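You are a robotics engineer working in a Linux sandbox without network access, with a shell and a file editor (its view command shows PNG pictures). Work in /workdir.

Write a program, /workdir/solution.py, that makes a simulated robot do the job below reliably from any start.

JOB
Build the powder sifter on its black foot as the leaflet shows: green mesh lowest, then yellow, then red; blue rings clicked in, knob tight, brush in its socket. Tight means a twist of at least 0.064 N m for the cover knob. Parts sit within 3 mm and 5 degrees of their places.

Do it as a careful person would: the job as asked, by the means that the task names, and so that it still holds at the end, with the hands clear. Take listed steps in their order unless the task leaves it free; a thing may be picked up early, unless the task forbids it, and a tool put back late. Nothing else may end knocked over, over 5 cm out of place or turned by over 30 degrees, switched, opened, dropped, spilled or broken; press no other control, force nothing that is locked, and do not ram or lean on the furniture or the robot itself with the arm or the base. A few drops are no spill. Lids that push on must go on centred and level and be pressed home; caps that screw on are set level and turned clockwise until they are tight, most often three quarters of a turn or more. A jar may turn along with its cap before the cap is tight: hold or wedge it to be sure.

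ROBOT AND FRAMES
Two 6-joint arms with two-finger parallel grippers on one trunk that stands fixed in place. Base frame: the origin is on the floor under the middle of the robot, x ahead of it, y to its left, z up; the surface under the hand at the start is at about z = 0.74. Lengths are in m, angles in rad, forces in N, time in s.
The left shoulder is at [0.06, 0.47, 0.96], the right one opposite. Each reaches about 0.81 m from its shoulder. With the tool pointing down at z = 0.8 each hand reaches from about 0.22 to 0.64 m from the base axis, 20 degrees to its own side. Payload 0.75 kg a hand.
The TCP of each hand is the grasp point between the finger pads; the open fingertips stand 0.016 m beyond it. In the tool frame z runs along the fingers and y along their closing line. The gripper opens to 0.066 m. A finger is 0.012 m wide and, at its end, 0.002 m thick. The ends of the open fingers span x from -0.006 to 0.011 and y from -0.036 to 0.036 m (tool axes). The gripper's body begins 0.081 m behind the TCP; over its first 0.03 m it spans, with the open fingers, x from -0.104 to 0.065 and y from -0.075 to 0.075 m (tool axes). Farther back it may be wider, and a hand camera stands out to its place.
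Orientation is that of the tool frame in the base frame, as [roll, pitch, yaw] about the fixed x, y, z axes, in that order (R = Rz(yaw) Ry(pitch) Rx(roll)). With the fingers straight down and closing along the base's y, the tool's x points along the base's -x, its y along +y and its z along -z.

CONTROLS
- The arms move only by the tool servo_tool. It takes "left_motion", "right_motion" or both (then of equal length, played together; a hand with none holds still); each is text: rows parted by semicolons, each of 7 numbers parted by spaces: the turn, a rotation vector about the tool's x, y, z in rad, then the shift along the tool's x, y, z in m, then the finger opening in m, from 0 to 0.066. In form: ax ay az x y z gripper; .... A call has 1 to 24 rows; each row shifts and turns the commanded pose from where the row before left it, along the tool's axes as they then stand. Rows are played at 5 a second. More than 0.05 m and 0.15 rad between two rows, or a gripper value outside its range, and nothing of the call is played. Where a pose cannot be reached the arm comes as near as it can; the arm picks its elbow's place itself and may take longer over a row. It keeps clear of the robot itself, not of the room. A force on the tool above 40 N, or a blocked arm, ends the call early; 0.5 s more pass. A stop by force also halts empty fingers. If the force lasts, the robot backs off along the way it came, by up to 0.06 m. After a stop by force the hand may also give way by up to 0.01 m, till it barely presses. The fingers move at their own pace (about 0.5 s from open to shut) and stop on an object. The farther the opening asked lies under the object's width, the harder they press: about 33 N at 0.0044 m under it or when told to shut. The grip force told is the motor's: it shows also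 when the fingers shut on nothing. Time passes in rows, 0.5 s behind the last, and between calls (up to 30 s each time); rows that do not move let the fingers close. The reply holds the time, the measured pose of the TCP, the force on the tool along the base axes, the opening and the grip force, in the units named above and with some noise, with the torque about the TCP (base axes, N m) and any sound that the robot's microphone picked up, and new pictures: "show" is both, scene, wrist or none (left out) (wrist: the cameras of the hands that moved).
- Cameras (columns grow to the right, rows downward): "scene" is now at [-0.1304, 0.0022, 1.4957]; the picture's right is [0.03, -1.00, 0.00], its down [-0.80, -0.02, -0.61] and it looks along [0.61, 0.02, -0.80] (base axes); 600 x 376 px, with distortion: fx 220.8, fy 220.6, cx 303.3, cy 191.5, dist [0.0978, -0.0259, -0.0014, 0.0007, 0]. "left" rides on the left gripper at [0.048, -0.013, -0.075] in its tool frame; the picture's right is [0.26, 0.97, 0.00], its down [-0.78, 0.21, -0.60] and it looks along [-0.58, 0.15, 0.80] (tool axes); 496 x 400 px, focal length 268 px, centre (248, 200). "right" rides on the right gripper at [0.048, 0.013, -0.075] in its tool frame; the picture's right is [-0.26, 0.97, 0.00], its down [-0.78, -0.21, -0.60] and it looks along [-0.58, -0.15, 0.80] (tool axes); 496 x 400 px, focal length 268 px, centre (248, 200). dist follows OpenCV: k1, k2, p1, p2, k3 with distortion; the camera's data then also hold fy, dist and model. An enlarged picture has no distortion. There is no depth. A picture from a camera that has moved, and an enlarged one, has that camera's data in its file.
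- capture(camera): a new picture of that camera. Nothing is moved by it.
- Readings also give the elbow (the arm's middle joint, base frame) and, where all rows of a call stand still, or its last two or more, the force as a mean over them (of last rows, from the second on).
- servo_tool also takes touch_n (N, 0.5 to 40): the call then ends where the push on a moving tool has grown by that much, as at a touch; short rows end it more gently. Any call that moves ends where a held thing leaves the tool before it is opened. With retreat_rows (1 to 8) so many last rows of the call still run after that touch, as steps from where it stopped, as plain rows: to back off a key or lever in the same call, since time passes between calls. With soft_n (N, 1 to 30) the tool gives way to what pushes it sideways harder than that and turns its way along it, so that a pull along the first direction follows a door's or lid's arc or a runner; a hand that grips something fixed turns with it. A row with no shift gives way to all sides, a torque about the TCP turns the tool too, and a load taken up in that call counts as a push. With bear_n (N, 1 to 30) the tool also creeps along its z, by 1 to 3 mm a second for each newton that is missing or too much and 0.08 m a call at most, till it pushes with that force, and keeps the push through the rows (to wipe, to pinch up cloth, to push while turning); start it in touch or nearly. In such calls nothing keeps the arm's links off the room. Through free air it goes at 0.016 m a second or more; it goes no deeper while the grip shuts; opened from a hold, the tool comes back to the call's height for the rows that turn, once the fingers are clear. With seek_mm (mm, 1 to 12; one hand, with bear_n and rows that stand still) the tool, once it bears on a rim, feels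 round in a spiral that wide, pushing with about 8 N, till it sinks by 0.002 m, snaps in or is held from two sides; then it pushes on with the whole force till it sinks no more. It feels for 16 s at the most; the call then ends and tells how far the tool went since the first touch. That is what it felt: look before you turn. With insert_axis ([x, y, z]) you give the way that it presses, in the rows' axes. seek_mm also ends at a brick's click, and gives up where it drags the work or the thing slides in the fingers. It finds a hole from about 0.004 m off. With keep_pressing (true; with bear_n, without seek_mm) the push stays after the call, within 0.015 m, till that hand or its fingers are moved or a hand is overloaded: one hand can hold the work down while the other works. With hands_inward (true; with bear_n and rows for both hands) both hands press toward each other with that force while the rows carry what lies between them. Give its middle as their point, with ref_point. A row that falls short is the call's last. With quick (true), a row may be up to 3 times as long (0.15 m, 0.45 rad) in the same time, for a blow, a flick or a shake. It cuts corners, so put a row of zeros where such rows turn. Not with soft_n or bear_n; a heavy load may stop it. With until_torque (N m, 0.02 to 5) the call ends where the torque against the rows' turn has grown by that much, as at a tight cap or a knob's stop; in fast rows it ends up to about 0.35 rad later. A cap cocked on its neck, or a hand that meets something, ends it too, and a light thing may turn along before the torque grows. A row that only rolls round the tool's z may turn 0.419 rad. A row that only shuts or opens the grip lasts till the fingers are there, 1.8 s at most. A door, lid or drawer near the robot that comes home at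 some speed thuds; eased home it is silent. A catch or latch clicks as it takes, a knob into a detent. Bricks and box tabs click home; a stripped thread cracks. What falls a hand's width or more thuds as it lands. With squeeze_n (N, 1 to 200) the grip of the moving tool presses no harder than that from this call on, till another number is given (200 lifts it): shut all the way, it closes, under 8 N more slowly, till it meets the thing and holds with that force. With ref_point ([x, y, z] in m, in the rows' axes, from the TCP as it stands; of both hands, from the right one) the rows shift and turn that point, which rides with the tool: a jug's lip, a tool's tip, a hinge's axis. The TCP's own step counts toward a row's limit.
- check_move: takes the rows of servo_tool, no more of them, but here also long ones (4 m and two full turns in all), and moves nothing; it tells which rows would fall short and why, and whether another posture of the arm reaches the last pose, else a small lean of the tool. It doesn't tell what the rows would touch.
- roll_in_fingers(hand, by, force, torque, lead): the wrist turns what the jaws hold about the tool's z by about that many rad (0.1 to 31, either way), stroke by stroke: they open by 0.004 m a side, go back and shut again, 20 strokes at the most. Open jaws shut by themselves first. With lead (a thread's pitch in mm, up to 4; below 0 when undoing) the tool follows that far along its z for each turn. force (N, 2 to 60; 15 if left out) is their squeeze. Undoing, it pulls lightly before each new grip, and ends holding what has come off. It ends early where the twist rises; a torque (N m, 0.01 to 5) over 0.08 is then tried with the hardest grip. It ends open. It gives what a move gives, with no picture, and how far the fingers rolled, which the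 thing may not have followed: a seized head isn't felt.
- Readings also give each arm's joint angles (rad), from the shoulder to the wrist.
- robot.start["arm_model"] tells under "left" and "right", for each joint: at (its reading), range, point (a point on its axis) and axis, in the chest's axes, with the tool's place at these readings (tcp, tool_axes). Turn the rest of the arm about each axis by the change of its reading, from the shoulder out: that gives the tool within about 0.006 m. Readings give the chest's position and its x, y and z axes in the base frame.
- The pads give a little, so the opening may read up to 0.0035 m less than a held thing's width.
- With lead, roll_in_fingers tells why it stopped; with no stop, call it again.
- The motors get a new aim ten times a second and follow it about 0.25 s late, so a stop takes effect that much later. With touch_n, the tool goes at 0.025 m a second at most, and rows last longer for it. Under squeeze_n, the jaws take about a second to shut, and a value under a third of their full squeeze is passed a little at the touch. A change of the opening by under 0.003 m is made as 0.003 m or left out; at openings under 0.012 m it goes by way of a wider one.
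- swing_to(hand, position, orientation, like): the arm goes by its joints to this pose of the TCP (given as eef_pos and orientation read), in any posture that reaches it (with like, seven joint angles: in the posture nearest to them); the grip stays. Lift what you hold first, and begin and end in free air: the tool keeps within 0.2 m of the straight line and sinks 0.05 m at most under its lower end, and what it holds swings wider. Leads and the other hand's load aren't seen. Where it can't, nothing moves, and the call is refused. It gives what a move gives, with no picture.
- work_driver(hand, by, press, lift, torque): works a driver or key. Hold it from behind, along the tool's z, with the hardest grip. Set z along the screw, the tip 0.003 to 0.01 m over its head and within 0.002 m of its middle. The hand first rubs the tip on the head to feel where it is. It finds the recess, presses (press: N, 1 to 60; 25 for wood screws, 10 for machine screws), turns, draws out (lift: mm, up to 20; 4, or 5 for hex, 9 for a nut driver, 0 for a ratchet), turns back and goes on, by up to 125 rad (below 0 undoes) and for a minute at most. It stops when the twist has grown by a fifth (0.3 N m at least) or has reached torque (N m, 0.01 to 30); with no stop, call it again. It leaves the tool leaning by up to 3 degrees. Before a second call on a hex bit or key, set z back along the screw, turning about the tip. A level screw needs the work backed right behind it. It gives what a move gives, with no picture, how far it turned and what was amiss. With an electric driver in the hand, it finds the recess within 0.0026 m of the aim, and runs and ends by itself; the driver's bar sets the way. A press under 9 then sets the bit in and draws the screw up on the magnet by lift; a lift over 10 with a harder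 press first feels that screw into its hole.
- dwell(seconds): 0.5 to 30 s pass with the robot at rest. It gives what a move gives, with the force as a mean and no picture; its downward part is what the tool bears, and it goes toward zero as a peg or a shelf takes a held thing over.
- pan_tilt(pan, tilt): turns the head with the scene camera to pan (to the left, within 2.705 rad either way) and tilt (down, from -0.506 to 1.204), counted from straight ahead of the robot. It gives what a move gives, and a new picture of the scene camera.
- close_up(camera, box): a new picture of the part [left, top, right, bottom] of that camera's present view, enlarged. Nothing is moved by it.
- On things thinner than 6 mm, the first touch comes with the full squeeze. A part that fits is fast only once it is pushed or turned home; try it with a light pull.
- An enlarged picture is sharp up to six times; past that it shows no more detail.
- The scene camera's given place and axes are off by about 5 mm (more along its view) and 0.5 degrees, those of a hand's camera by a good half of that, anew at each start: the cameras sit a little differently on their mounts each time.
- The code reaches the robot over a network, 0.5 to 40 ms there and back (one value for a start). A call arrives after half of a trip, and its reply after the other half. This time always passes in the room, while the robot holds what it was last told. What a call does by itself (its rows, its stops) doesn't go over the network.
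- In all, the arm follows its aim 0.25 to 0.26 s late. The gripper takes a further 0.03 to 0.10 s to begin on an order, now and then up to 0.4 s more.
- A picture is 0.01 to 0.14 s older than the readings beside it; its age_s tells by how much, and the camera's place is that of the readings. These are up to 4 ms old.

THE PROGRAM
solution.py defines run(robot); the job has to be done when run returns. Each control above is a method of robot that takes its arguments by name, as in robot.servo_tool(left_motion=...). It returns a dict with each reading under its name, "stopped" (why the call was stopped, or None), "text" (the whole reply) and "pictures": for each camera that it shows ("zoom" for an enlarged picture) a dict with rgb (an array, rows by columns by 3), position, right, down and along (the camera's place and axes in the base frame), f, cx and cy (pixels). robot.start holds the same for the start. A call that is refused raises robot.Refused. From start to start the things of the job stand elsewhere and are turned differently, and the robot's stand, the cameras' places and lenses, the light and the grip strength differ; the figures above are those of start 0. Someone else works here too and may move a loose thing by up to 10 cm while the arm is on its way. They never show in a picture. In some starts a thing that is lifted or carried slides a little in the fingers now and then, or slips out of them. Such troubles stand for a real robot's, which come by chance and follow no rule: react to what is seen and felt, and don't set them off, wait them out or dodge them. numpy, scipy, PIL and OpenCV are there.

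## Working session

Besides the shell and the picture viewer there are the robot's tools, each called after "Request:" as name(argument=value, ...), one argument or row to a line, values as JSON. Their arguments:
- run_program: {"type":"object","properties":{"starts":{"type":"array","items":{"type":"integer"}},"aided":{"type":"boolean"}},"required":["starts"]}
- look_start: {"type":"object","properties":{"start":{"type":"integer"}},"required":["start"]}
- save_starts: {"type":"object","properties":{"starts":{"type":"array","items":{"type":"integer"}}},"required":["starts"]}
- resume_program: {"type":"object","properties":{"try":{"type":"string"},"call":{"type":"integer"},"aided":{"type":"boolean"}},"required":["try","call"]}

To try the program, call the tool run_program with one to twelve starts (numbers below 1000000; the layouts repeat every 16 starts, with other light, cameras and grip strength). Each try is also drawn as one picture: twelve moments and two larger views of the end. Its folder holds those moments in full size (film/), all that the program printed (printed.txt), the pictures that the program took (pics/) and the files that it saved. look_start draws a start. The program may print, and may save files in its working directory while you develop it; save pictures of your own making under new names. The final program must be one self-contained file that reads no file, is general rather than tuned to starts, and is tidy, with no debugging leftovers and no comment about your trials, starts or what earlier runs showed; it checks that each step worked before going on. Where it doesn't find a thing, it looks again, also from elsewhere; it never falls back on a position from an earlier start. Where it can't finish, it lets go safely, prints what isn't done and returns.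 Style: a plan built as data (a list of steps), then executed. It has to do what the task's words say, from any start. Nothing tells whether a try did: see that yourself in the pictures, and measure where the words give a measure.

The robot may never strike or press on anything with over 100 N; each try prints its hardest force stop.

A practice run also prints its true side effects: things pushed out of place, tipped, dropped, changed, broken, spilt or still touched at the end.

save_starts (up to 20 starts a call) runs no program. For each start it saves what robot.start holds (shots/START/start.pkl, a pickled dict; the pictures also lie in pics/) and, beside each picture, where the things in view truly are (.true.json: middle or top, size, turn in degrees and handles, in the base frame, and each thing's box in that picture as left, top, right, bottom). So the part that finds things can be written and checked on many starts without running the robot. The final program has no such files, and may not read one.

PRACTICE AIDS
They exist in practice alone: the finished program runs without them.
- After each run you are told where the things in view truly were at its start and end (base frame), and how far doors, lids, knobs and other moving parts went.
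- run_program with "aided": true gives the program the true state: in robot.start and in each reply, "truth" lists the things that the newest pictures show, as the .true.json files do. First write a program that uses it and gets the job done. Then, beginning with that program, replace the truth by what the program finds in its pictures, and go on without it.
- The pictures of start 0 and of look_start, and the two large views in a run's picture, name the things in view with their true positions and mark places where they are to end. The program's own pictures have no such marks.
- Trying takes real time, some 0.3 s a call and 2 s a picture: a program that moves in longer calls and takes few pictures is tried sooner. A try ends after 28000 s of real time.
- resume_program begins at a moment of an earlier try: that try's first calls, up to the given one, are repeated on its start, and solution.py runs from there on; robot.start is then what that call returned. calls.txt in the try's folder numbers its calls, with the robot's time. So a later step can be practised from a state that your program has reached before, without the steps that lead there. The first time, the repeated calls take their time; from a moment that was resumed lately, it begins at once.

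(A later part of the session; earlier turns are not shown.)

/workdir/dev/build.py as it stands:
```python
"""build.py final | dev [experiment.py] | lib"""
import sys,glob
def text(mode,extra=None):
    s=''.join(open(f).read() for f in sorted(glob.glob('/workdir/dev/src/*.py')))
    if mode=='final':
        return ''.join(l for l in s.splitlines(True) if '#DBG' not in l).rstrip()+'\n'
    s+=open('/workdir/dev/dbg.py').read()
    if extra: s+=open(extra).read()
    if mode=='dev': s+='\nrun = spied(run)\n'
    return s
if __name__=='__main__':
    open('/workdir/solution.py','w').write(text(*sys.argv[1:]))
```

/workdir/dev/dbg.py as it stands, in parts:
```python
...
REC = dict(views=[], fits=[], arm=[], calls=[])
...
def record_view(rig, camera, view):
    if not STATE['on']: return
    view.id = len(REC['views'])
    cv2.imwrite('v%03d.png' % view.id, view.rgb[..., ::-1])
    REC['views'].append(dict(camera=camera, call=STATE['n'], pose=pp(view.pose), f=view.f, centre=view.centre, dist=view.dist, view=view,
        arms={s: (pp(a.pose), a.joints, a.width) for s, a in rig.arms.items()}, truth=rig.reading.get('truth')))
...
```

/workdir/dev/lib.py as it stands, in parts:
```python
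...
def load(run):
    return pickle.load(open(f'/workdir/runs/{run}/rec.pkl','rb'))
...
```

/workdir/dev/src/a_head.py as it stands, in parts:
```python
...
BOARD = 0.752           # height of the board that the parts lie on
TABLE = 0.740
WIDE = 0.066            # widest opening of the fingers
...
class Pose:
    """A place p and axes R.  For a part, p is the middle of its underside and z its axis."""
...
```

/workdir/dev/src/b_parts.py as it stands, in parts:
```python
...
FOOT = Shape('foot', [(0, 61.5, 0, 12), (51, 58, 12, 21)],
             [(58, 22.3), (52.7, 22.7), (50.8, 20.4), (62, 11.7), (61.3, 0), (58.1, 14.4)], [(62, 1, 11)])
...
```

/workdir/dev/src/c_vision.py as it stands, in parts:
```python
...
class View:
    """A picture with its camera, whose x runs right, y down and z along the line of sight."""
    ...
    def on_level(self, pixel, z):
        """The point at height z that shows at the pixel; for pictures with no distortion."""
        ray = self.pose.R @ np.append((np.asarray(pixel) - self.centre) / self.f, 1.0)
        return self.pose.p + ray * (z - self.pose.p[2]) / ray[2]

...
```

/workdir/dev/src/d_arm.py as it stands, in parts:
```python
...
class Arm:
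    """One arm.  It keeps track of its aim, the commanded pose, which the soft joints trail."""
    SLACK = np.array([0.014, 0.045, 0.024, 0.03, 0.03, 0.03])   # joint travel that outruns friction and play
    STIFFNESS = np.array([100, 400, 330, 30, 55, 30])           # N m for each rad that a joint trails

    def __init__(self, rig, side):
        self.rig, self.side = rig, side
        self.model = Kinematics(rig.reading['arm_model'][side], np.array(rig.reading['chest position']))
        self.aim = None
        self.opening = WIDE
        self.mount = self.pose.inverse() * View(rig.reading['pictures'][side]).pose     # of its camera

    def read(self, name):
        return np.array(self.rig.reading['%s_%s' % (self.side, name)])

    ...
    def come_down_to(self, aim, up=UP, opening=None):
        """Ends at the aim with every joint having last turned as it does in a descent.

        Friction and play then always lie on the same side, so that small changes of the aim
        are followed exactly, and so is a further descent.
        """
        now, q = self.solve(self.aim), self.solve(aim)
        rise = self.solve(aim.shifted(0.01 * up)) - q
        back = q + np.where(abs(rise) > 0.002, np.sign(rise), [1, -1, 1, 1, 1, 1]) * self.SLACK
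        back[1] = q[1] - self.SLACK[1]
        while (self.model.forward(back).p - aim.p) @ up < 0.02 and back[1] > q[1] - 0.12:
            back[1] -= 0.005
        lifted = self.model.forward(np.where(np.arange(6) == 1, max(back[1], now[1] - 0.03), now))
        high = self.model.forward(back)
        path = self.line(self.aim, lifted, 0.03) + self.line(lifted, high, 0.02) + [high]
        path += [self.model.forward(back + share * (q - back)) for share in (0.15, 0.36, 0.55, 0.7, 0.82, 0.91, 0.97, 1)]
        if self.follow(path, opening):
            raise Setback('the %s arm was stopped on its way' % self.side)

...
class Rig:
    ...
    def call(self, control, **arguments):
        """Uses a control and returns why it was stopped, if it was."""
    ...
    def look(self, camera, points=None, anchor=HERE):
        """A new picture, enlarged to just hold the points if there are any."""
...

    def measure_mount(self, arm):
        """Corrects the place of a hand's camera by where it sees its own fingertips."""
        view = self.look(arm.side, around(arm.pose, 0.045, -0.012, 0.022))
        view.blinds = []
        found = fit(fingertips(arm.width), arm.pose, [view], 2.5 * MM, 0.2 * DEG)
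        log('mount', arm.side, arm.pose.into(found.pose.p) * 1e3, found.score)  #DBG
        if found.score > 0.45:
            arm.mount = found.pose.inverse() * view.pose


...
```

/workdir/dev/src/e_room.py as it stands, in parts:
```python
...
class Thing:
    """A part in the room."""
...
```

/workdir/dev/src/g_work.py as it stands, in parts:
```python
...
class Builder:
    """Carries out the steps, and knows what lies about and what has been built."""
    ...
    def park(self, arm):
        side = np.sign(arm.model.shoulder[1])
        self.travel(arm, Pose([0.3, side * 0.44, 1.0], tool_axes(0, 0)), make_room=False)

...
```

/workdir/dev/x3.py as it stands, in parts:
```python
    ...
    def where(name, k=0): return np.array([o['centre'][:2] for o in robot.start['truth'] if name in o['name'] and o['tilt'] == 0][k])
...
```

```bash
cd /workdir/dev; cat t11.py; cat lib.py; ls ../runs/014_start6 | grep -v '^v' | head -40
```

```text
from lib import *
r=load(sys.argv[1])
st=pickle.load(open('/workdir/shots/10/start.pkl','rb'))
K={s:Kinematics(st['arm_model'][s],np.array(st['chest position'])) for s in OTHER}
for a in r['arm']:
    if int(sys.argv[2])<=a['call']<=int(sys.argv[3]):
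        A=Pose(*a['aim']); k=K[a['side']]; up=k.joints(A.shifted(0.01*UP),a['q'])-a['qa']
        print(a['call'],a['side'][0],a['kind'],'dq',np.round((k.joints(Pose(*a['pose']),a['q'])-a['qa'])*1e3),'up',np.round(up*1e3,1),'aim',np.round(A.p*1e3,1),'dp',np.round((Pose(*a['pose']).p-A.p)*1e3,1),a['force'],'%.1f'%(a['width']*1e3))
import sys; sys.path.insert(0,'/workdir/dev')
import build as _b
exec(compile(_b.text('lib'),'lib_src','exec'))
def load(run):
    return pickle.load(open(f'/workdir/runs/{run}/rec.pkl','rb'))
def getview(run,rec,i):
    d=rec['views'][i]; v=View.__new__(View); v.rgb=cv2.imread(f'/workdir/runs/{run}/v%03d.png'%i)[...,::-1].copy(); v.size=np.array(v.rgb.shape[1::-1])
    v.pose=Pose(*d['pose']); v.f=d['f']; v.centre=d['centre']; v.dist=d['dist']; v.blinds=[(NOTHING.in_fingers(HERE,d['arms'][d['camera']][2]),Pose(*d['tool']))] if 'tool' in d else []; v._tones=None; v.camera=d['camera']; v.id=i
    return v
def draw(view,items,k=1,hiders=(),label=None,gamma=1.0):
    im=cv2.resize(view.rgb,None,fx=k,fy=k,interpolation=cv2.INTER_CUBIC)
    if gamma!=1: im=(255*(im/255.)**gamma).astype(np.uint8)
    for j,(shape,pose) in enumerate(items):
        for u in view.project(outline(shape,pose,view,hiders)[0]):
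            x,y=int(round((u[0]+.5)*k-.5)),int(round((u[1]+.5)*k-.5))
            im[max(y,0):y+2,max(x,0):x+2]=[(255,0,255),(0,255,255),(255,255,0),(0,255,0)][j%4]
    if getattr(view,'camera','hand')!='scene': im=im[::-1,::-1].copy()
    if label: cv2.putText(im,label,(4,14),0,0.5,(0,255,0),1)
    return im
def sheet(ims,cols=4,name='m'):
    H=max(i.shape[0] for i in ims);W=max(i.shape[1] for i in ims)
    M=np.zeros((H*((len(ims)+cols-1)//cols),W*min(cols,len(ims)),3),np.uint8)
    for k,i in enumerate(ims): M[k//cols*H:k//cols*H+i.shape[0],k%cols*W:k%cols*W+i.shape[1]]=i
    cv2.imwrite(f'/workdir/pics/{name}.png',M[...,::-1])
calls.txt
film
film.png
log.txt
pics
printed.txt
rec.pkl
solution.py
state00.pkl
state01.pkl
state02.pkl
state03.pkl
state04.pkl
state05.pkl
state06.pkl
state07.pkl
```

```bash
cd /workdir/dev; python t11.py 014_start6 142 182 | cut -c1-200; python t11.py 014_start6 80 93 | cut -c1-200
```

```text
142 r servo dq [-1. 10.  9. -0. -1. -1.] up [ -0.3 -14.4  -8.9   2.1  21.4  -9.5] aim [378.4 -96.4 846.7] dp [-1.6 -3.5 -7. ] [-0.4 -1.   1.7] 44.3
144 r swing dq [-0. 38. -3.  4.  4. -4.] up [ -0.3 -16.9  -5.9   3.7  20.8 -10.2] aim [ 386.6 -117.8  823.4] dp [ -3.5  -4.2 -17.2] [ 7.4 11.1 -4.2] 44.3
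145 r servo dq [-1.  5.  0.  9. -1. -7.] up [ -0.3 -18.1  -3.8   4.   19.8 -10.1] aim [ 387.3 -117.6  805.4] dp [-1.8 -0.3 -3.1] [0.4 2.5 2.9] 44.3
147 r servo dq [-1.  8.  8. 10.  5. -8.] up [ -0.3 -18.5  -3.2   4.1  19.6 -10.2] aim [ 384.4 -121.8  801.1] dp [-4.4 -4.  -6.2] [-5.6 -8.4  2.3] 44.3
149 r servo dq [ 1.  7. -2.  7.  1. -6.] up [ -0.3 -18.2  -3.7   4.1  19.8 -10.2] aim [ 387.  -117.9  804.4] dp [-1.9  0.4 -3. ] [1.5 3.2 3.2] 44.3
151 r servo dq [ 1.  9. 10.  9.  5. -6.] up [ -0.3 -18.4  -3.3   4.   19.7 -10.1] aim [ 384.4 -122.2  801.2] dp [-4.9 -4.1 -6.6] [-5.2 -8.2  2.6] 44.3
153 r servo dq [ 2.  7.  9.  9.  6. -6.] up [ -0.3 -19.2  -1.9   4.2  19.1 -10. ] aim [ 384.8 -122.1  788.9] dp [-5.  -3.5 -5.5] [-4.4 -6.6  3.4] 44.3
154 r servo dq [-1.  7.  8.  9.  3. -7.] up [ -0.3 -19.5  -1.3   4.3  18.8  -9.9] aim [ 385.  -122.   783.8] dp [-3.8 -3.6 -5.4] [-3.6 -4.5  4. ] 44.3
155 r servo dq [-1.  8.  7.  4. -0. -2.] up [ -0.3 -19.5  -1.3   4.3  18.8  -9.9] aim [ 385.  -122.   783.8] dp [-2.7 -3.5 -5.7] [-1.9 -2.1  2.2] 19.5
156 r servo dq [-1. 36. 13.  4. -7. -3.] up [ -0.3 -16.7  -6.5   3.5  21.1 -10.2] aim [ 385.  -122.   828.8] dp [ -5.2  -6.6 -20.1] [-0.1  0.3 -5.5] 19.5
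157 r swing dq [  1.  29.  23.  -3. -10.   5.] up [ -0.3 -11.8 -16.7   0.3  28.5  -0.6] aim [412.9 -88.8 923.7] dp [ -4.6  -4.5 -22.1] [ 1.4  1.  -5.2] 19.5
158 l swing dq [-1.  4. 17. -7.  4.  4.] up [ -0.   -7.3 -22.6  -9.7  24.   20.3] aim [470.  142.2 993.7] dp [-3.6  3.2 -8.6] [-8.7  4.8 -0.2] 0.0
159 l servo dq [-0.  4. 16. -3.  2.  0.] up [ -0.   -7.3 -22.6  -9.7  24.   20.3] aim [470.  142.2 993.7] dp [-3.5  2.3 -8.3] [-3.7  1.7 -0.8] 66.0
163 r swing dq [ 1.  7. 17. -1. -0.  3.] up [ -0.3  -3.3 -26.8   0.2  30.1  -0.4] aim [494.7  -1.9 917.2] dp [ -3.1  -2.6 -11. ] [-4.8 -5.2  1.9] 19.5
166 r servo dq [ 0.  5. 11.  4. -4.  2.] up [ -0.3  -6.7 -20.6   0.8  27.2  -1.6] aim [494.5  -0.1 889.7] dp [-2.2 -0.9 -6.9] [0.  0.  3.9] 19.5
169 r servo dq [3. 8. 4. 3. 5. 5.] up [ -0.3  -7.5 -18.9   0.6  26.4  -1.2] aim [493.7  -2.1 879.7] dp [-3.3 -0.3 -6.7] [-2.5 -2.6  2.6] 19.5
172 r servo dq [ 2.  6. 13. -0. -3.  2.] up [ -0.2  -6.5 -20.6   0.9  27.1  -2. ] aim [494.5  -2.2 879.4] dp [-3.1 -1.  -8.1] [-5.  -5.5  1.4] 19.5
175 r servo dq [ 4.  6.  2. -1.  2.  1.] up [ -0.2  -8.9 -16.3   0.9  25.1  -1.9] aim [495.1  -2.1 860.1] dp [-2.9  0.5 -4.8] [0.9 1.8 3.6] 19.5
178 r servo dq [ 4.  6.  5. -1. -0.  0.] up [ -0.2  -9.2 -15.6   0.9  24.8  -1.9] aim [495.2  -2.1 857. ] dp [-2.9  0.3 -5.5] [4.2 4.8 5.1] 19.5
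181 r servo dq [ 4.  7.  4.  4. -2. -2.] up [ -0.2  -9.2 -15.6   0.9  24.8  -1.9] aim [495.2  -2.1 857. ] dp [-3.2  1.2 -5.4] [6.5 7.  0.4] 34.4
182 r servo dq [  2.  35.  26.  -1. -11.  -3.] up [ -0.2  -3.3 -26.6   0.8  29.9  -2. ] aim [495.2  -2.1 900. ] dp [ -5.1  -3.9 -31. ] [ 1.3  1.  -5. ] 34.4
82 r swing dq [ 3.  6. 18. -5. -0.  8.] up [ -0.3  -5.9 -22.2   0.2  28.1  -0.5] aim [487.4  -5.7 907.9] dp [ -3.9  -2.4 -10.7] [-11.6 -11.6  -0.9] 10.5
84 r servo dq [ 3. 11.  9. -3.  6.  6.] up [ -0.3  -8.7 -17.1   0.6  25.8  -1.1] aim [493.7  -1.7 882.6] dp [ -4.2  -1.9 -10.8] [-10.  -10.9  -0.6] 10.5
86 r servo dq [ 3.  6.  4. -0.  0.  6.] up [ -0.3  -9.2 -16.1   0.7  25.3  -1.2] aim [494.   -2.6 877.3] dp [-2.7  0.3 -5.5] [1.9 0.8 3.6] 10.5
88 r servo dq [ 1.  5.  6.  7. -2. -1.] up [ -0.3  -9.6 -15.4   0.7  25.   -1.3] aim [492.3  -4.6 872.1] dp [-2.5  0.  -5. ] [0.5 1.1 3.2] 10.5
90 r servo dq [ 1.  5.  6.  5.  1. -4.] up [ -0.3 -11.1 -12.8   0.7  23.8  -1.3] aim [492.3  -4.6 857.1] dp [-2.6 -0.7 -5.4] [1.2 1.9 4.4] 10.5
92 r servo dq [ 2.  5.  6.  7. -2. -3.] up [ -0.3 -11.1 -12.8   0.7  23.8  -1.3] aim [492.3  -4.6 857.1] dp [-2.9  0.3 -5.1] [-1.5 -0.7 -0.7] 23.2
93 r servo dq [  1.  36.  29.   5. -13.  -3.] up [ -0.3  -6.6 -20.9   0.6  27.4  -1.3] aim [492.3  -4.6 899.6] dp [ -6.2  -4.3 -32.4] [ 1.   0.9 -6. ] 23.2
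```

```bash
cd /workdir/dev
python - <<'E'
import json,pickle,numpy as np
for s in range(16):
    st=pickle.load(open(f'/workdir/shots/{s}/start.pkl','rb'))
    p=st['pictures']['scene']
    print(s,np.round(p['position'],3),np.round(p['along'],2),round(p['f']),p['rgb'].shape,st['head pan, tilt'],np.round(st['chest position'],3),np.round(st['left_eef_pos'],2),np.round(st['right_eef_pos'],2))
t=json.load(open('/workdir/shots/0/pics/000_scene.true.json'))
print(t if isinstance(t,dict) and len(str(t))<600 else [o for o in (t if isinstance(t,list) else t['things']) if 'knob' in o['name'] or 'cover' in o['name'] or 'sweeper' in o['name']])
E
ls ../runs/001_start0/pics | head; ls ../runs/003_start0/pics | head -8
```

```text
0 [-0.13   0.002  1.496] [ 0.61  0.02 -0.8 ] 221 (376, 600, 3) [0.03, 0.92] [0.   0.   0.96] [0.34 0.09 1.  ] [ 0.42 -0.25  0.99]
1 [-0.126  0.002  1.503] [ 0.67  0.02 -0.74] 247 (376, 600, 3) [0.023, 0.833] [ 0.   -0.    0.96] [0.37 0.19 0.99] [ 0.32 -0.14  1.06]
2 [-0.123 -0.006  1.508] [ 0.72 -0.05 -0.7 ] 239 (376, 600, 3) [-0.072, 0.771] [0.   0.   0.96] [0.33 0.13 1.04] [ 0.27 -0.11  1.07]
3 [-0.137 -0.005  1.489] [ 0.53 -0.04 -0.85] 218 (376, 600, 3) [-0.073, 1.016] [-0.   -0.    0.96] [0.33 0.13 0.99] [ 0.28 -0.09  1.08]
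4 [-0.123 -0.005  1.507] [ 0.71 -0.05 -0.7 ] 276 (376, 600, 3) [-0.065, 0.778] [0.   0.   0.96] [0.4  0.13 0.96] [ 0.45 -0.27  1.  ]
5 [-0.135 -0.004  1.49 ] [ 0.54 -0.03 -0.84] 302 (376, 600, 3) [-0.052, 0.997] [-0.   -0.    0.96] [0.27 0.11 1.07] [ 0.31 -0.17  1.07]
6 [-0.144 -0.014  1.479] [ 0.43 -0.09 -0.9 ] 225 (376, 600, 3) [-0.209, 1.121] [ 0.   -0.    0.96] [0.37 0.2  0.99] [ 0.39 -0.15  0.96]
7 [-0.124 -0.003  1.506] [ 0.7  -0.03 -0.72] 293 (376, 600, 3) [-0.038, 0.798] [ 0.   -0.    0.96] [0.37 0.19 1.02] [ 0.28 -0.07  1.07]
8 [-0.13   0.017  1.5  ] [ 0.63  0.14 -0.77] 225 (376, 600, 3) [0.218, 0.871] [-0.   -0.    0.96] [0.31 0.16 1.07] [ 0.37 -0.2   1.02]
9 [-0.129 -0.015  1.499] [ 0.63 -0.12 -0.77] 283 (376, 600, 3) [-0.19, 0.876] [-0.   -0.    0.96] [0.33 0.12 0.99] [ 0.26 -0.12  1.07]
10 [-0.124  0.005  1.506] [ 0.7   0.05 -0.71] 220 (376, 600, 3) [0.065, 0.792] [0.   0.   0.96] [0.41 0.28 1.03] [ 0.35 -0.06  1.03]
11 [-0.133 -0.021  1.496] [ 0.59 -0.16 -0.79] 220 (376, 600, 3) [-0.271, 0.915] [ 0.   -0.    0.96] [ 0.35 -0.    0.96] [ 0.39 -0.35  1.06]
12 [-0.135 -0.018  1.493] [ 0.56 -0.14 -0.82] 287 (376, 600, 3) [-0.241, 0.955] [-0.    0.    0.96] [0.33 0.12 1.03] [ 0.36 -0.2   1.04]
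13 [-0.131  0.009  1.496] [ 0.6   0.07 -0.8 ] 225 (376, 600, 3) [0.122, 0.923] [-0.    0.    0.96] [0.31 0.16 1.04] [ 0.27 -0.1   1.08]
14 [-0.127  0.015  1.502] [ 0.66  0.12 -0.74] 253 (376, 600, 3) [0.183, 0.834] [ 0.   -0.    0.96] [0.32 0.15 1.06] [ 0.34 -0.09  0.99]
15 [-0.119 -0.     1.514] [ 0.77 -0.   -0.64] 240 (376, 600, 3) [-0.005, 0.698] [-0.    0.    0.96] [0.33 0.13 1.04] [ 0.33 -0.12  1.01]
[{'name': 'lump sweeper', 'centre': [0.293, -0.086, 0.759], 'size': [0.054, 0.063, 0.014], 'yaw': 28.0, 'tilt': 0, 'foot_top_z': [0.752, 0.766], 'box': [329, 213, 343, 228]}, {'name': 'lump sweeper', 'centre': [0.451, 0.353, 0.753], 'size': [0.054, 0.063, 0.014], 'yaw': 150.0, 'tilt': 28, 'foot_top_z': [0.728, 0.778], 'box': [224, 177, 236, 189]}, {'name': 'lump sweeper', 'centre': [0.44, -0.273, 0.759], 'size': [0.054, 0.063, 0.014], 'yaw': 133.0, 'tilt': 0, 'foot_top_z': [0.752, 0.766], 'box': [372, 182, 387, 193]}, {'name': 'sifter cover', 'centre': [0.55, 0.153, 0.769], 'size': [0.102, 0.102, 0.034], 'yaw': -90.0, 'tilt': 0, 'foot_top_z': [0.752, 0.786], 'box': [265, 158, 289, 175]}, {'name': 'cover knob', 'centre': [0.468, -0.418, 0.761], 'size': [0.026, 0.026, 0.018], 'yaw': -178.0, 'tilt': 0, 'foot_top_z': [0.752, 0.77], 'box': [408, 181, 416, 188]}]
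000_left.json
000_left.png
000_right.json
000_right.png
000_scene.json
000_scene.png
001_zoom.json
001_zoom.png
002_zoom.json
002_zoom.png
000_left.json
000_left.png
000_right.json
000_right.png
000_scene.json
000_scene.png
034_scene.json
034_scene.png
```

```bash
cd /workdir/runs/001_start0; cat pics/000_scene.json; echo; cat pics/001_zoom.json; echo; cat pics/002_zoom.json; echo; head -5 calls.txt; python -c "
import cv2;print(cv2.imread('pics/001_zoom.png').shape,cv2.imread('pics/002_zoom.png').shape)"; grep -n close_up solution.py
```

```text
{"position": [-0.1304, 0.0022, 1.4957], "right": [0.029, -0.9996, 0.0], "down": [-0.7954, -0.023, -0.6056], "along": [0.6054, 0.0175, -0.7957], "f": 220.8, "cx": 303.3, "cy": 191.5, "fy": 220.6, "dist": [0.0978, -0.0259, -0.0014, 0.0007, 0], "model": "radial", "age_s": 0.104}
{"position": [-0.1304, 0.0022, 1.4957], "right": [0.029, -0.9996, 0.0], "down": [-0.7954, -0.023, -0.6056], "along": [0.6054, 0.0175, -0.7957], "f": 953.0, "cx": 187.0, "cy": 501.8, "age_s": 0.1}
{"position": [-0.1304, 0.0022, 1.4957], "right": [0.029, -0.9996, 0.0], "down": [-0.7954, -0.023, -0.6056], "along": [0.6054, 0.0175, -0.7957], "f": 2069.9, "cx": 293.8, "cy": 1039.0, "age_s": 0.11}
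1 0.0 s close_up
2 0.0 s close_up
3 0.1 s close_up
4 0.1 s close_up
5 0.1 s close_up
(377, 600, 3) (377, 600, 3)
6:    r = robot.close_up(camera='scene', box=[275,72,385,162])
9:        r = robot.close_up(camera='scene', box=b)
12:        r = robot.close_up(camera='right', box=b)
13:    r = robot.close_up(camera='left', box=[20,230,230,400])
```

```bash
cd /workdir/dev; python - <<'E'
import re
p='src/d_arm.py'; s=open(p).read()
s=s.replace('''    def measure_mount(self, arm):''','''    def panorama(self):
        """The whole work area, put together from enlarged pictures of the scene camera."""
        self.call('pan_tilt', pan=0.0, tilt=0.9)
        picture = dict(self.cameras['scene'], rgb=np.zeros((720, 2200, 3), np.uint8), f=1150, fy=1150, cx=1100, cy=330,
                       dist=np.zeros(5))
        whole = View(picture)
        for left in range(0, 2200, 550):
            for top in (0, 360):
                tile = self.look('scene', [whole.on_level((left + u, top + v), TABLE) for u in (-6, 556) for v in (-6, 366)])
                scale = whole.f / tile.f
                warp = np.column_stack([np.diag(scale), whole.centre - scale * tile.centre - (left, top)])
                whole.rgb[top:top + 360, left:left + 550] = cv2.warpAffine(
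                    tile.rgb, warp, (550, 360), flags=cv2.INTER_CUBIC, borderMode=cv2.BORDER_REPLICATE)
        record_view(self, 'scene', whole)  #DBG
        return whole

    def measure_mount(self, arm):''')
s=s.replace('''        back = q + np.where(abs(rise) > 0.002, np.sign(rise), [1, -1, 1, 1, 1, 1]) * self.SLACK
''','''        self.backwards = np.where(abs(rise) > 0.001, np.sign(rise), self.backwards)
        back = q + self.backwards * self.SLACK
''')
s=s.replace('''        self.opening = WIDE
        self.mount''','''        self.opening = WIDE
        self.backwards = np.array([1, -1, -1, 1, 1, 1])     # how the joints turn against a descent
        self.mount''')
s=s.replace("SLACK = np.array([0.014, 0.045, 0.024, 0.03, 0.03, 0.03])","SLACK = np.array([0.014, 0.045, 0.03, 0.03, 0.03, 0.03])")
s=s.replace("(0.15, 0.36, 0.55, 0.7, 0.82, 0.91, 0.97, 1)","(0.14, 0.32, 0.48, 0.61, 0.72, 0.81, 0.88, 0.94, 0.98, 1)")
open(p,'w').write(s)
E
cat > x8.py <<'E'

def run(robot):
    b = Builder(robot)
    b.built = [Thing(FOOT, Pose([.55, 0, BOARD]))]
    for arm in b.arms.values():
        b.park(arm)
    b.rig.panorama()
    REC['start_truth'] = robot.start['truth']
E
python build.py dev x8.py
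```

```text
(no output)
```

Request:
run_program(
  starts=[0,1,2,3,4,5],
  aided=true,
)

```text
start 0: the program ran to its end; ended at 4 s after 11 calls; force stops 0; side effects: none; picture: runs/016_start0/film.png
truly, at the start (base frame, m): sifter pan middle [0.55, 0.025, 0.77], turned -90.0 degrees; sifter frame middle [0.33, 0.025, 0.77], turned -90.0 degrees; green fine mesh middle [0.292, -0.212, 0.763], turned 30.0 degrees; lump sweeper middle [0.293, -0.086, 0.759], turned 28.0 degrees; sifter frame middle [0.33, 0.153, 0.77], turned -90.0 degrees; yellow medium mesh middle [0.373, -0.529, 0.763], turned -6.0 degrees; lump sweeper middle [0.451, 0.353, 0.753], turned 150.0 degrees; sifter frame middle [0.33, 0.281, 0.77], turned -90.0 degrees; red coarse mesh middle [0.307, -0.358, 0.763], turned 102.0 degrees; lump sweeper middle [0.44, -0.273, 0.759], turned 133.0 degrees; sifter cover middle [0.55, 0.153, 0.769], turned -90.0 degrees; sieve brush middle [0.55, 0.281, 0.811], turned -90.0 degrees; blue clamp ring middle [0.55, -0.245, 0.762], turned -90.0 degrees; blue clamp ring middle [0.55, -0.373, 0.762], turned -90.0 degrees; blue clamp ring middle [0.586, -0.519, 0.762], turned -49.0 degrees; cover knob middle [0.468, -0.418, 0.761], turned -178.0 degrees
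truly, at the end (base frame, m): sifter pan middle [0.55, 0.025, 0.77], turned -90.0 degrees; sifter frame middle [0.33, 0.025, 0.77], turned -90.0 degrees; green fine mesh middle [0.292, -0.212, 0.763], turned 30.0 degrees; lump sweeper middle [0.293, -0.086, 0.759], turned 28.0 degrees; sifter frame middle [0.33, 0.153, 0.77], turned -90.0 degrees; yellow medium mesh middle [0.373, -0.529, 0.763], turned -6.0 degrees; lump sweeper middle [0.451, 0.353, 0.753], turned 150.0 degrees; sifter frame middle [0.33, 0.281, 0.77], turned -90.0 degrees; red coarse mesh middle [0.307, -0.358, 0.763], turned 102.0 degrees; lump sweeper middle [0.44, -0.273, 0.759], turned 133.0 degrees; sifter cover middle [0.55, 0.153, 0.769], turned -90.0 degrees; sieve brush middle [0.55, 0.281, 0.811], turned -90.0 degrees; blue clamp ring middle [0.55, -0.245, 0.762], turned -90.0 degrees; blue clamp ring middle [0.55, -0.373, 0.762], turned -90.0 degrees; blue clamp ring middle [0.586, -0.519, 0.762], turned -49.0 degrees; cover knob middle [0.468, -0.418, 0.761], turned -178.0 degrees

start 1: the program ran to its end; ended at 4 s after 11 calls; force stops 0; side effects: none; picture: runs/016_start1/film.png
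truly, at the start (base frame, m): sifter pan middle [0.6, 0.125, 0.77], turned -90.0 degrees; sifter frame middle [0.363, 0.079, 0.77], turned 94.0 degrees; green fine mesh middle [0.336, -0.057, 0.763], turned 53.0 degrees; lump sweeper middle [0.491, 0.168, 0.759], turned -102.0 degrees; sifter frame middle [0.333, 0.249, 0.77], turned 8.0 degrees; yellow medium mesh middle [0.436, -0.424, 0.763], turned 28.0 degrees; lump sweeper middle [0.494, 0.409, 0.759], turned -117.0 degrees; sifter frame middle [0.38, 0.381, 0.77], turned -90.0 degrees; red coarse mesh middle [0.345, -0.251, 0.763], turned 87.0 degrees; lump sweeper middle [0.318, -0.362, 0.759], turned 119.0 degrees; sifter cover middle [0.545, 0.29, 0.769], turned -98.0 degrees; sieve brush middle [0.6, 0.381, 0.811], turned -90.0 degrees; blue clamp ring middle [0.6, -0.145, 0.762], turned -90.0 degrees; blue clamp ring middle [0.6, -0.273, 0.762], turned -90.0 degrees; blue clamp ring middle [0.609, -0.436, 0.762], turned -109.0 degrees; cover knob middle [0.488, -0.112, 0.761], turned -92.0 degrees
truly, at the end (base frame, m): sifter pan middle [0.6, 0.125, 0.77], turned -90.0 degrees; sifter frame middle [0.363, 0.079, 0.77], turned 94.0 degrees; green fine mesh middle [0.336, -0.057, 0.763], turned 53.0 degrees; lump sweeper middle [0.491, 0.168, 0.759], turned -102.0 degrees; sifter frame middle [0.333, 0.249, 0.77], turned 8.0 degrees; yellow medium mesh middle [0.436, -0.424, 0.763], turned 28.0 degrees; lump sweeper middle [0.494, 0.409, 0.759], turned -117.0 degrees; sifter frame middle [0.38, 0.381, 0.77], turned -90.0 degrees; red coarse mesh middle [0.345, -0.251, 0.763], turned 87.0 degrees; lump sweeper middle [0.318, -0.362, 0.759], turned 119.0 degrees; sifter cover middle [0.545, 0.29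, 0.769], turned -98.0 degrees; sieve brush middle [0.6, 0.381, 0.811], turned -90.0 degrees; blue clamp ring middle [0.6, -0.145, 0.762], turned -90.0 degrees; blue clamp ring middle [0.6, -0.273, 0.762], turned -90.0 degrees; blue clamp ring middle [0.609, -0.436, 0.762], turned -109.0 degrees; cover knob middle [0.488, -0.112, 0.761], turned -92.0 degrees

start 2: the program ran to its end; ended at 5 s after 11 calls; force stops 0; side effects: none; picture: runs/016_start2/film.png
truly, at the start (base frame, m): sifter pan middle [0.6, 0.125, 0.77], turned -90.0 degrees; sifter frame middle [0.334, 0.093, 0.77], turned 35.0 degrees; green fine mesh middle [0.341, -0.091, 0.763], turned -59.0 degrees; lump sweeper middle [0.666, 0.438, 0.757], turned -151.0 degrees; sifter frame middle [0.38, 0.253, 0.77], turned -90.0 degrees; yellow medium mesh middle [0.369, -0.45, 0.763], turned 85.0 degrees; lump sweeper middle [0.483, 0.44, 0.759], turned 110.0 degrees; sifter frame middle [0.346, 0.448, 0.766], turned -98.0 degrees; red coarse mesh middle [0.348, -0.234, 0.763], turned 136.0 degrees; lump sweeper middle [0.489, -0.184, 0.759], turned 81.0 degrees; sifter cover middle [0.495, 0.269, 0.769], turned 179.0 degrees; sieve brush middle [0.6, 0.381, 0.811], turned -90.0 degrees; blue clamp ring middle [0.6, -0.145, 0.762], turned -90.0 degrees; blue clamp ring middle [0.6, -0.273, 0.762], turned -90.0 degrees; blue clamp ring middle [0.591, -0.416, 0.762], turned 163.0 degrees; cover knob middle [0.474, -0.375, 0.761], turned 31.0 degrees
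truly, at the end (base frame, m): sifter pan middle [0.6, 0.125, 0.77], turned -90.0 degrees; sifter frame middle [0.334, 0.093, 0.77], turned 35.0 degrees; green fine mesh middle [0.341, -0.091, 0.763], turned -59.0 degrees; lump sweeper middle [0.666, 0.438, 0.757], turned -151.0 degrees; sifter frame middle [0.38, 0.253, 0.77], turned -90.0 degrees; yellow medium mesh middle [0.369, -0.45, 0.763], turned 85.0 degrees; lump sweeper middle [0.483, 0.44, 0.759], turned 110.0 degrees; sifter frame middle [0.346, 0.448, 0.766], turned -98.0 degrees; red coarse mesh middle [0.348, -0.234, 0.763], turned 136.0 degrees; lump sweeper middle [0.489, -0.184, 0.759], turned 81.0 degrees; sifter cover middle [0.495, 0.269, 0.769], turned 179.0 degrees; sieve brush middle [0.6, 0.381, 0.811], turned -90.0 degrees; blue clamp ring middle [0.6, -0.145, 0.762], turned -90.0 degrees; blue clamp ring middle [0.6, -0.273, 0.762], turned -90.0 degrees; blue clamp ring middle [0.591, -0.416, 0.762], turned 163.0 degrees; cover knob middle [0.474, -0.375, 0.761], turned 31.0 degrees

start 3: the program ran to its end; ended at 5 s after 11 calls; force stops 0; side effects: none; picture: runs/016_start3/film.png
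truly, at the start (base frame, m): sifter pan middle [0.6, 0.125, 0.77], turned -90.0 degrees; sifter frame middle [0.336, 0.126, 0.77], turned -84.0 degrees; green fine mesh middle [0.333, -0.143, 0.763], turned -137.0 degrees; lump sweeper middle [0.488, 0.401, 0.759], turned 56.0 degrees; sifter frame middle [0.38, 0.253, 0.77], turned -90.0 degrees; yellow medium mesh middle [0.344, -0.431, 0.763], turned 148.0 degrees; lump sweeper middle [0.459, 0.107, 0.759], turned -1.0 degrees; sifter frame middle [0.38, 0.381, 0.77], turned -90.0 degrees; red coarse mesh middle [0.356, -0.292, 0.763], turned -62.0 degrees; lump sweeper middle [0.373, 0.003, 0.759], turned 106.0 degrees; sifter cover middle [0.572, 0.259, 0.769], turned -157.0 degrees; sieve brush middle [0.6, 0.381, 0.811], turned -90.0 degrees; blue clamp ring middle [0.6, -0.145, 0.762], turned -90.0 degrees; blue clamp ring middle [0.6, -0.273, 0.762], turned -90.0 degrees; blue clamp ring middle [0.59, -0.442, 0.762], turned -106.0 degrees; cover knob middle [0.463, -0.453, 0.761], turned 14.0 degrees
truly, at the end (base frame, m): sifter pan middle [0.6, 0.125, 0.77], turned -90.0 degrees; sifter frame middle [0.336, 0.126, 0.77], turned -84.0 degrees; green fine mesh middle [0.333, -0.143, 0.763], turned -137.0 degrees; lump sweeper middle [0.488, 0.401, 0.759], turned 56.0 degrees; sifter frame middle [0.38, 0.253, 0.77], turned -90.0 degrees; yellow medium mesh middle [0.344, -0.431, 0.763], turned 148.0 degrees; lump sweeper middle [0.459, 0.107, 0.759], turned -1.0 degrees; sifter frame middle [0.38, 0.381, 0.77], turned -90.0 degrees; red coarse mesh middle [0.356, -0.292, 0.763], turned -62.0 degrees; lump sweeper middle [0.373, 0.003, 0.759], turned 106.0 degrees; sifter cover middle [0.572,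 0.259, 0.769], turned -157.0 degrees; sieve brush middle [0.6, 0.381, 0.811], turned -90.0 degrees; blue clamp ring middle [0.6, -0.145, 0.762], turned -90.0 degrees; blue clamp ring middle [0.6, -0.273, 0.762], turned -90.0 degrees; blue clamp ring middle [0.59, -0.442, 0.762], turned -106.0 degrees; cover knob middle [0.463, -0.453, 0.761], turned 14.0 degrees

start 4: the program ran to its end; ended at 4 s after 11 calls; force stops 0; side effects: none; picture: runs/016_start4/film.png
truly, at the start (base frame, m): sifter pan middle [0.6, 0.125, 0.77], turned -90.0 degrees; sifter frame middle [0.344, 0.062, 0.77], turned 121.0 degrees; green fine mesh middle [0.34, -0.083, 0.763], turned -26.0 degrees; lump sweeper middle [0.48, 0.119, 0.759], turned -114.0 degrees; sifter frame middle [0.38, 0.253, 0.77], turned -90.0 degrees; yellow medium mesh middle [0.478, -0.445, 0.763], turned -1.0 degrees; lump sweeper middle [0.488, 0.293, 0.759], turned -88.0 degrees; sifter frame middle [0.487, 0.437, 0.77], turned -151.0 degrees; red coarse mesh middle [0.45, -0.322, 0.763], turned 91.0 degrees; lump sweeper middle [0.311, -0.346, 0.757], turned -88.0 degrees; sifter cover middle [0.627, 0.276, 0.769], turned 8.0 degrees; sieve brush middle [0.6, 0.381, 0.811], turned -90.0 degrees; blue clamp ring middle [0.6, -0.145, 0.762], turned -90.0 degrees; blue clamp ring middle [0.6, -0.273, 0.762], turned -90.0 degrees; blue clamp ring middle [0.62, -0.462, 0.76], turned 34.0 degrees; cover knob middle [0.358, -0.418, 0.761], turned 20.0 degrees
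truly, at the end (base frame, m): sifter pan middle [0.6, 0.125, 0.77], turned -90.0 degrees; sifter frame middle [0.344, 0.062, 0.77], turned 121.0 degrees; green fine mesh middle [0.34, -0.083, 0.763], turned -26.0 degrees; lump sweeper middle [0.48, 0.119, 0.759], turned -114.0 degrees; sifter frame middle [0.38, 0.253, 0.77], turned -90.0 degrees; yellow medium mesh middle [0.478, -0.445, 0.763], turned -1.0 degrees; lump sweeper middle [0.488, 0.293, 0.759], turned -88.0 degrees; sifter frame middle [0.487, 0.437, 0.77], turned -151.0 degrees; red coarse mesh middle [0.45, -0.322, 0.763], turned 91.0 degrees; lump sweeper middle [0.311, -0.346, 0.757], turned -88.0 degrees; sifter cover middle [0.627, 0.276, 0.769], turned 8.0 degrees; sieve brush middle [0.6, 0.381, 0.811], turned -90.0 degrees; blue clamp ring middle [0.6, -0.145, 0.762], turned -90.0 degrees; blue clamp ring middle [0.6, -0.273, 0.762], turned -90.0 degrees; blue clamp ring middle [0.62, -0.462, 0.76], turned 34.0 degrees; cover knob middle [0.358, -0.418, 0.761], turned 20.0 degrees

start 5: the program ran to its end; ended at 5 s after 11 calls; force stops 0; side effects: none; picture: runs/016_start5/film.png
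truly, at the start (base frame, m): sifter pan middle [0.6, 0.025, 0.77], turned -90.0 degrees; sifter frame middle [0.38, 0.025, 0.77], turned -90.0 degrees; green fine mesh middle [0.38, -0.245, 0.763], turned -90.0 degrees; lump sweeper middle [0.488, 0.173, 0.759], turned -93.0 degrees; sifter frame middle [0.338, 0.19, 0.77], turned -38.0 degrees; yellow medium mesh middle [0.416, -0.542, 0.763], turned 176.0 degrees; lump sweeper middle [0.502, 0.339, 0.76], turned -128.0 degrees; sifter frame middle [0.339, 0.351, 0.766], turned -64.0 degrees; red coarse mesh middle [0.349, -0.388, 0.763], turned 9.0 degrees; lump sweeper middle [0.355, -0.136, 0.759], turned -72.0 degrees; sifter cover middle [0.609, 0.18, 0.769], turned 13.0 degrees; sieve brush middle [0.6, 0.281, 0.811], turned -90.0 degrees; blue clamp ring middle [0.6, -0.245, 0.762], turned -90.0 degrees; blue clamp ring middle [0.6, -0.373, 0.762], turned -90.0 degrees; blue clamp ring middle [0.663, -0.564, 0.757], turned 40.0 degrees; cover knob middle [0.464, -0.396, 0.761], turned -46.0 degrees
truly, at the end (base frame, m): sifter pan middle [0.6, 0.025, 0.77], turned -90.0 degrees; sifter frame middle [0.38, 0.025, 0.77], turned -90.0 degrees; green fine mesh middle [0.38, -0.245, 0.763], turned -90.0 degrees; lump sweeper middle [0.488, 0.173, 0.759], turned -93.0 degrees; sifter frame middle [0.338, 0.19, 0.77], turned -38.0 degrees; yellow medium mesh middle [0.416, -0.542, 0.763], turned 176.0 degrees; lump sweeper middle [0.502, 0.339, 0.76], turned -128.0 degrees; sifter frame middle [0.339, 0.351, 0.766], turned -64.0 degrees; red coarse mesh middle [0.349, -0.388, 0.763], turned 9.0 degrees; lump sweeper middle [0.355, -0.136, 0.759], turned -72.0 degrees; sifter cover middle [0.609, 0.18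, 0.769], turned 13.0 degrees; sieve brush middle [0.6, 0.281, 0.811], turned -90.0 degrees; blue clamp ring middle [0.6, -0.245, 0.762], turned -90.0 degrees; blue clamp ring middle [0.6, -0.373, 0.762], turned -90.0 degrees; blue clamp ring middle [0.663, -0.564, 0.757], turned 40.0 degrees; cover knob middle [0.464, -0.396, 0.761], turned -46.0 degrees
```

```bash
cd /workdir/dev; python - <<'E'
import cv2,numpy as np
ims=[cv2.imread(f'/workdir/runs/016_start{s}/v008.png') for s in (2,5)]
cv2.imwrite('/workdir/pics/m.png',np.vstack([i[:, 250:2100] for i in ims]))
E
```

```text
(no output)
```

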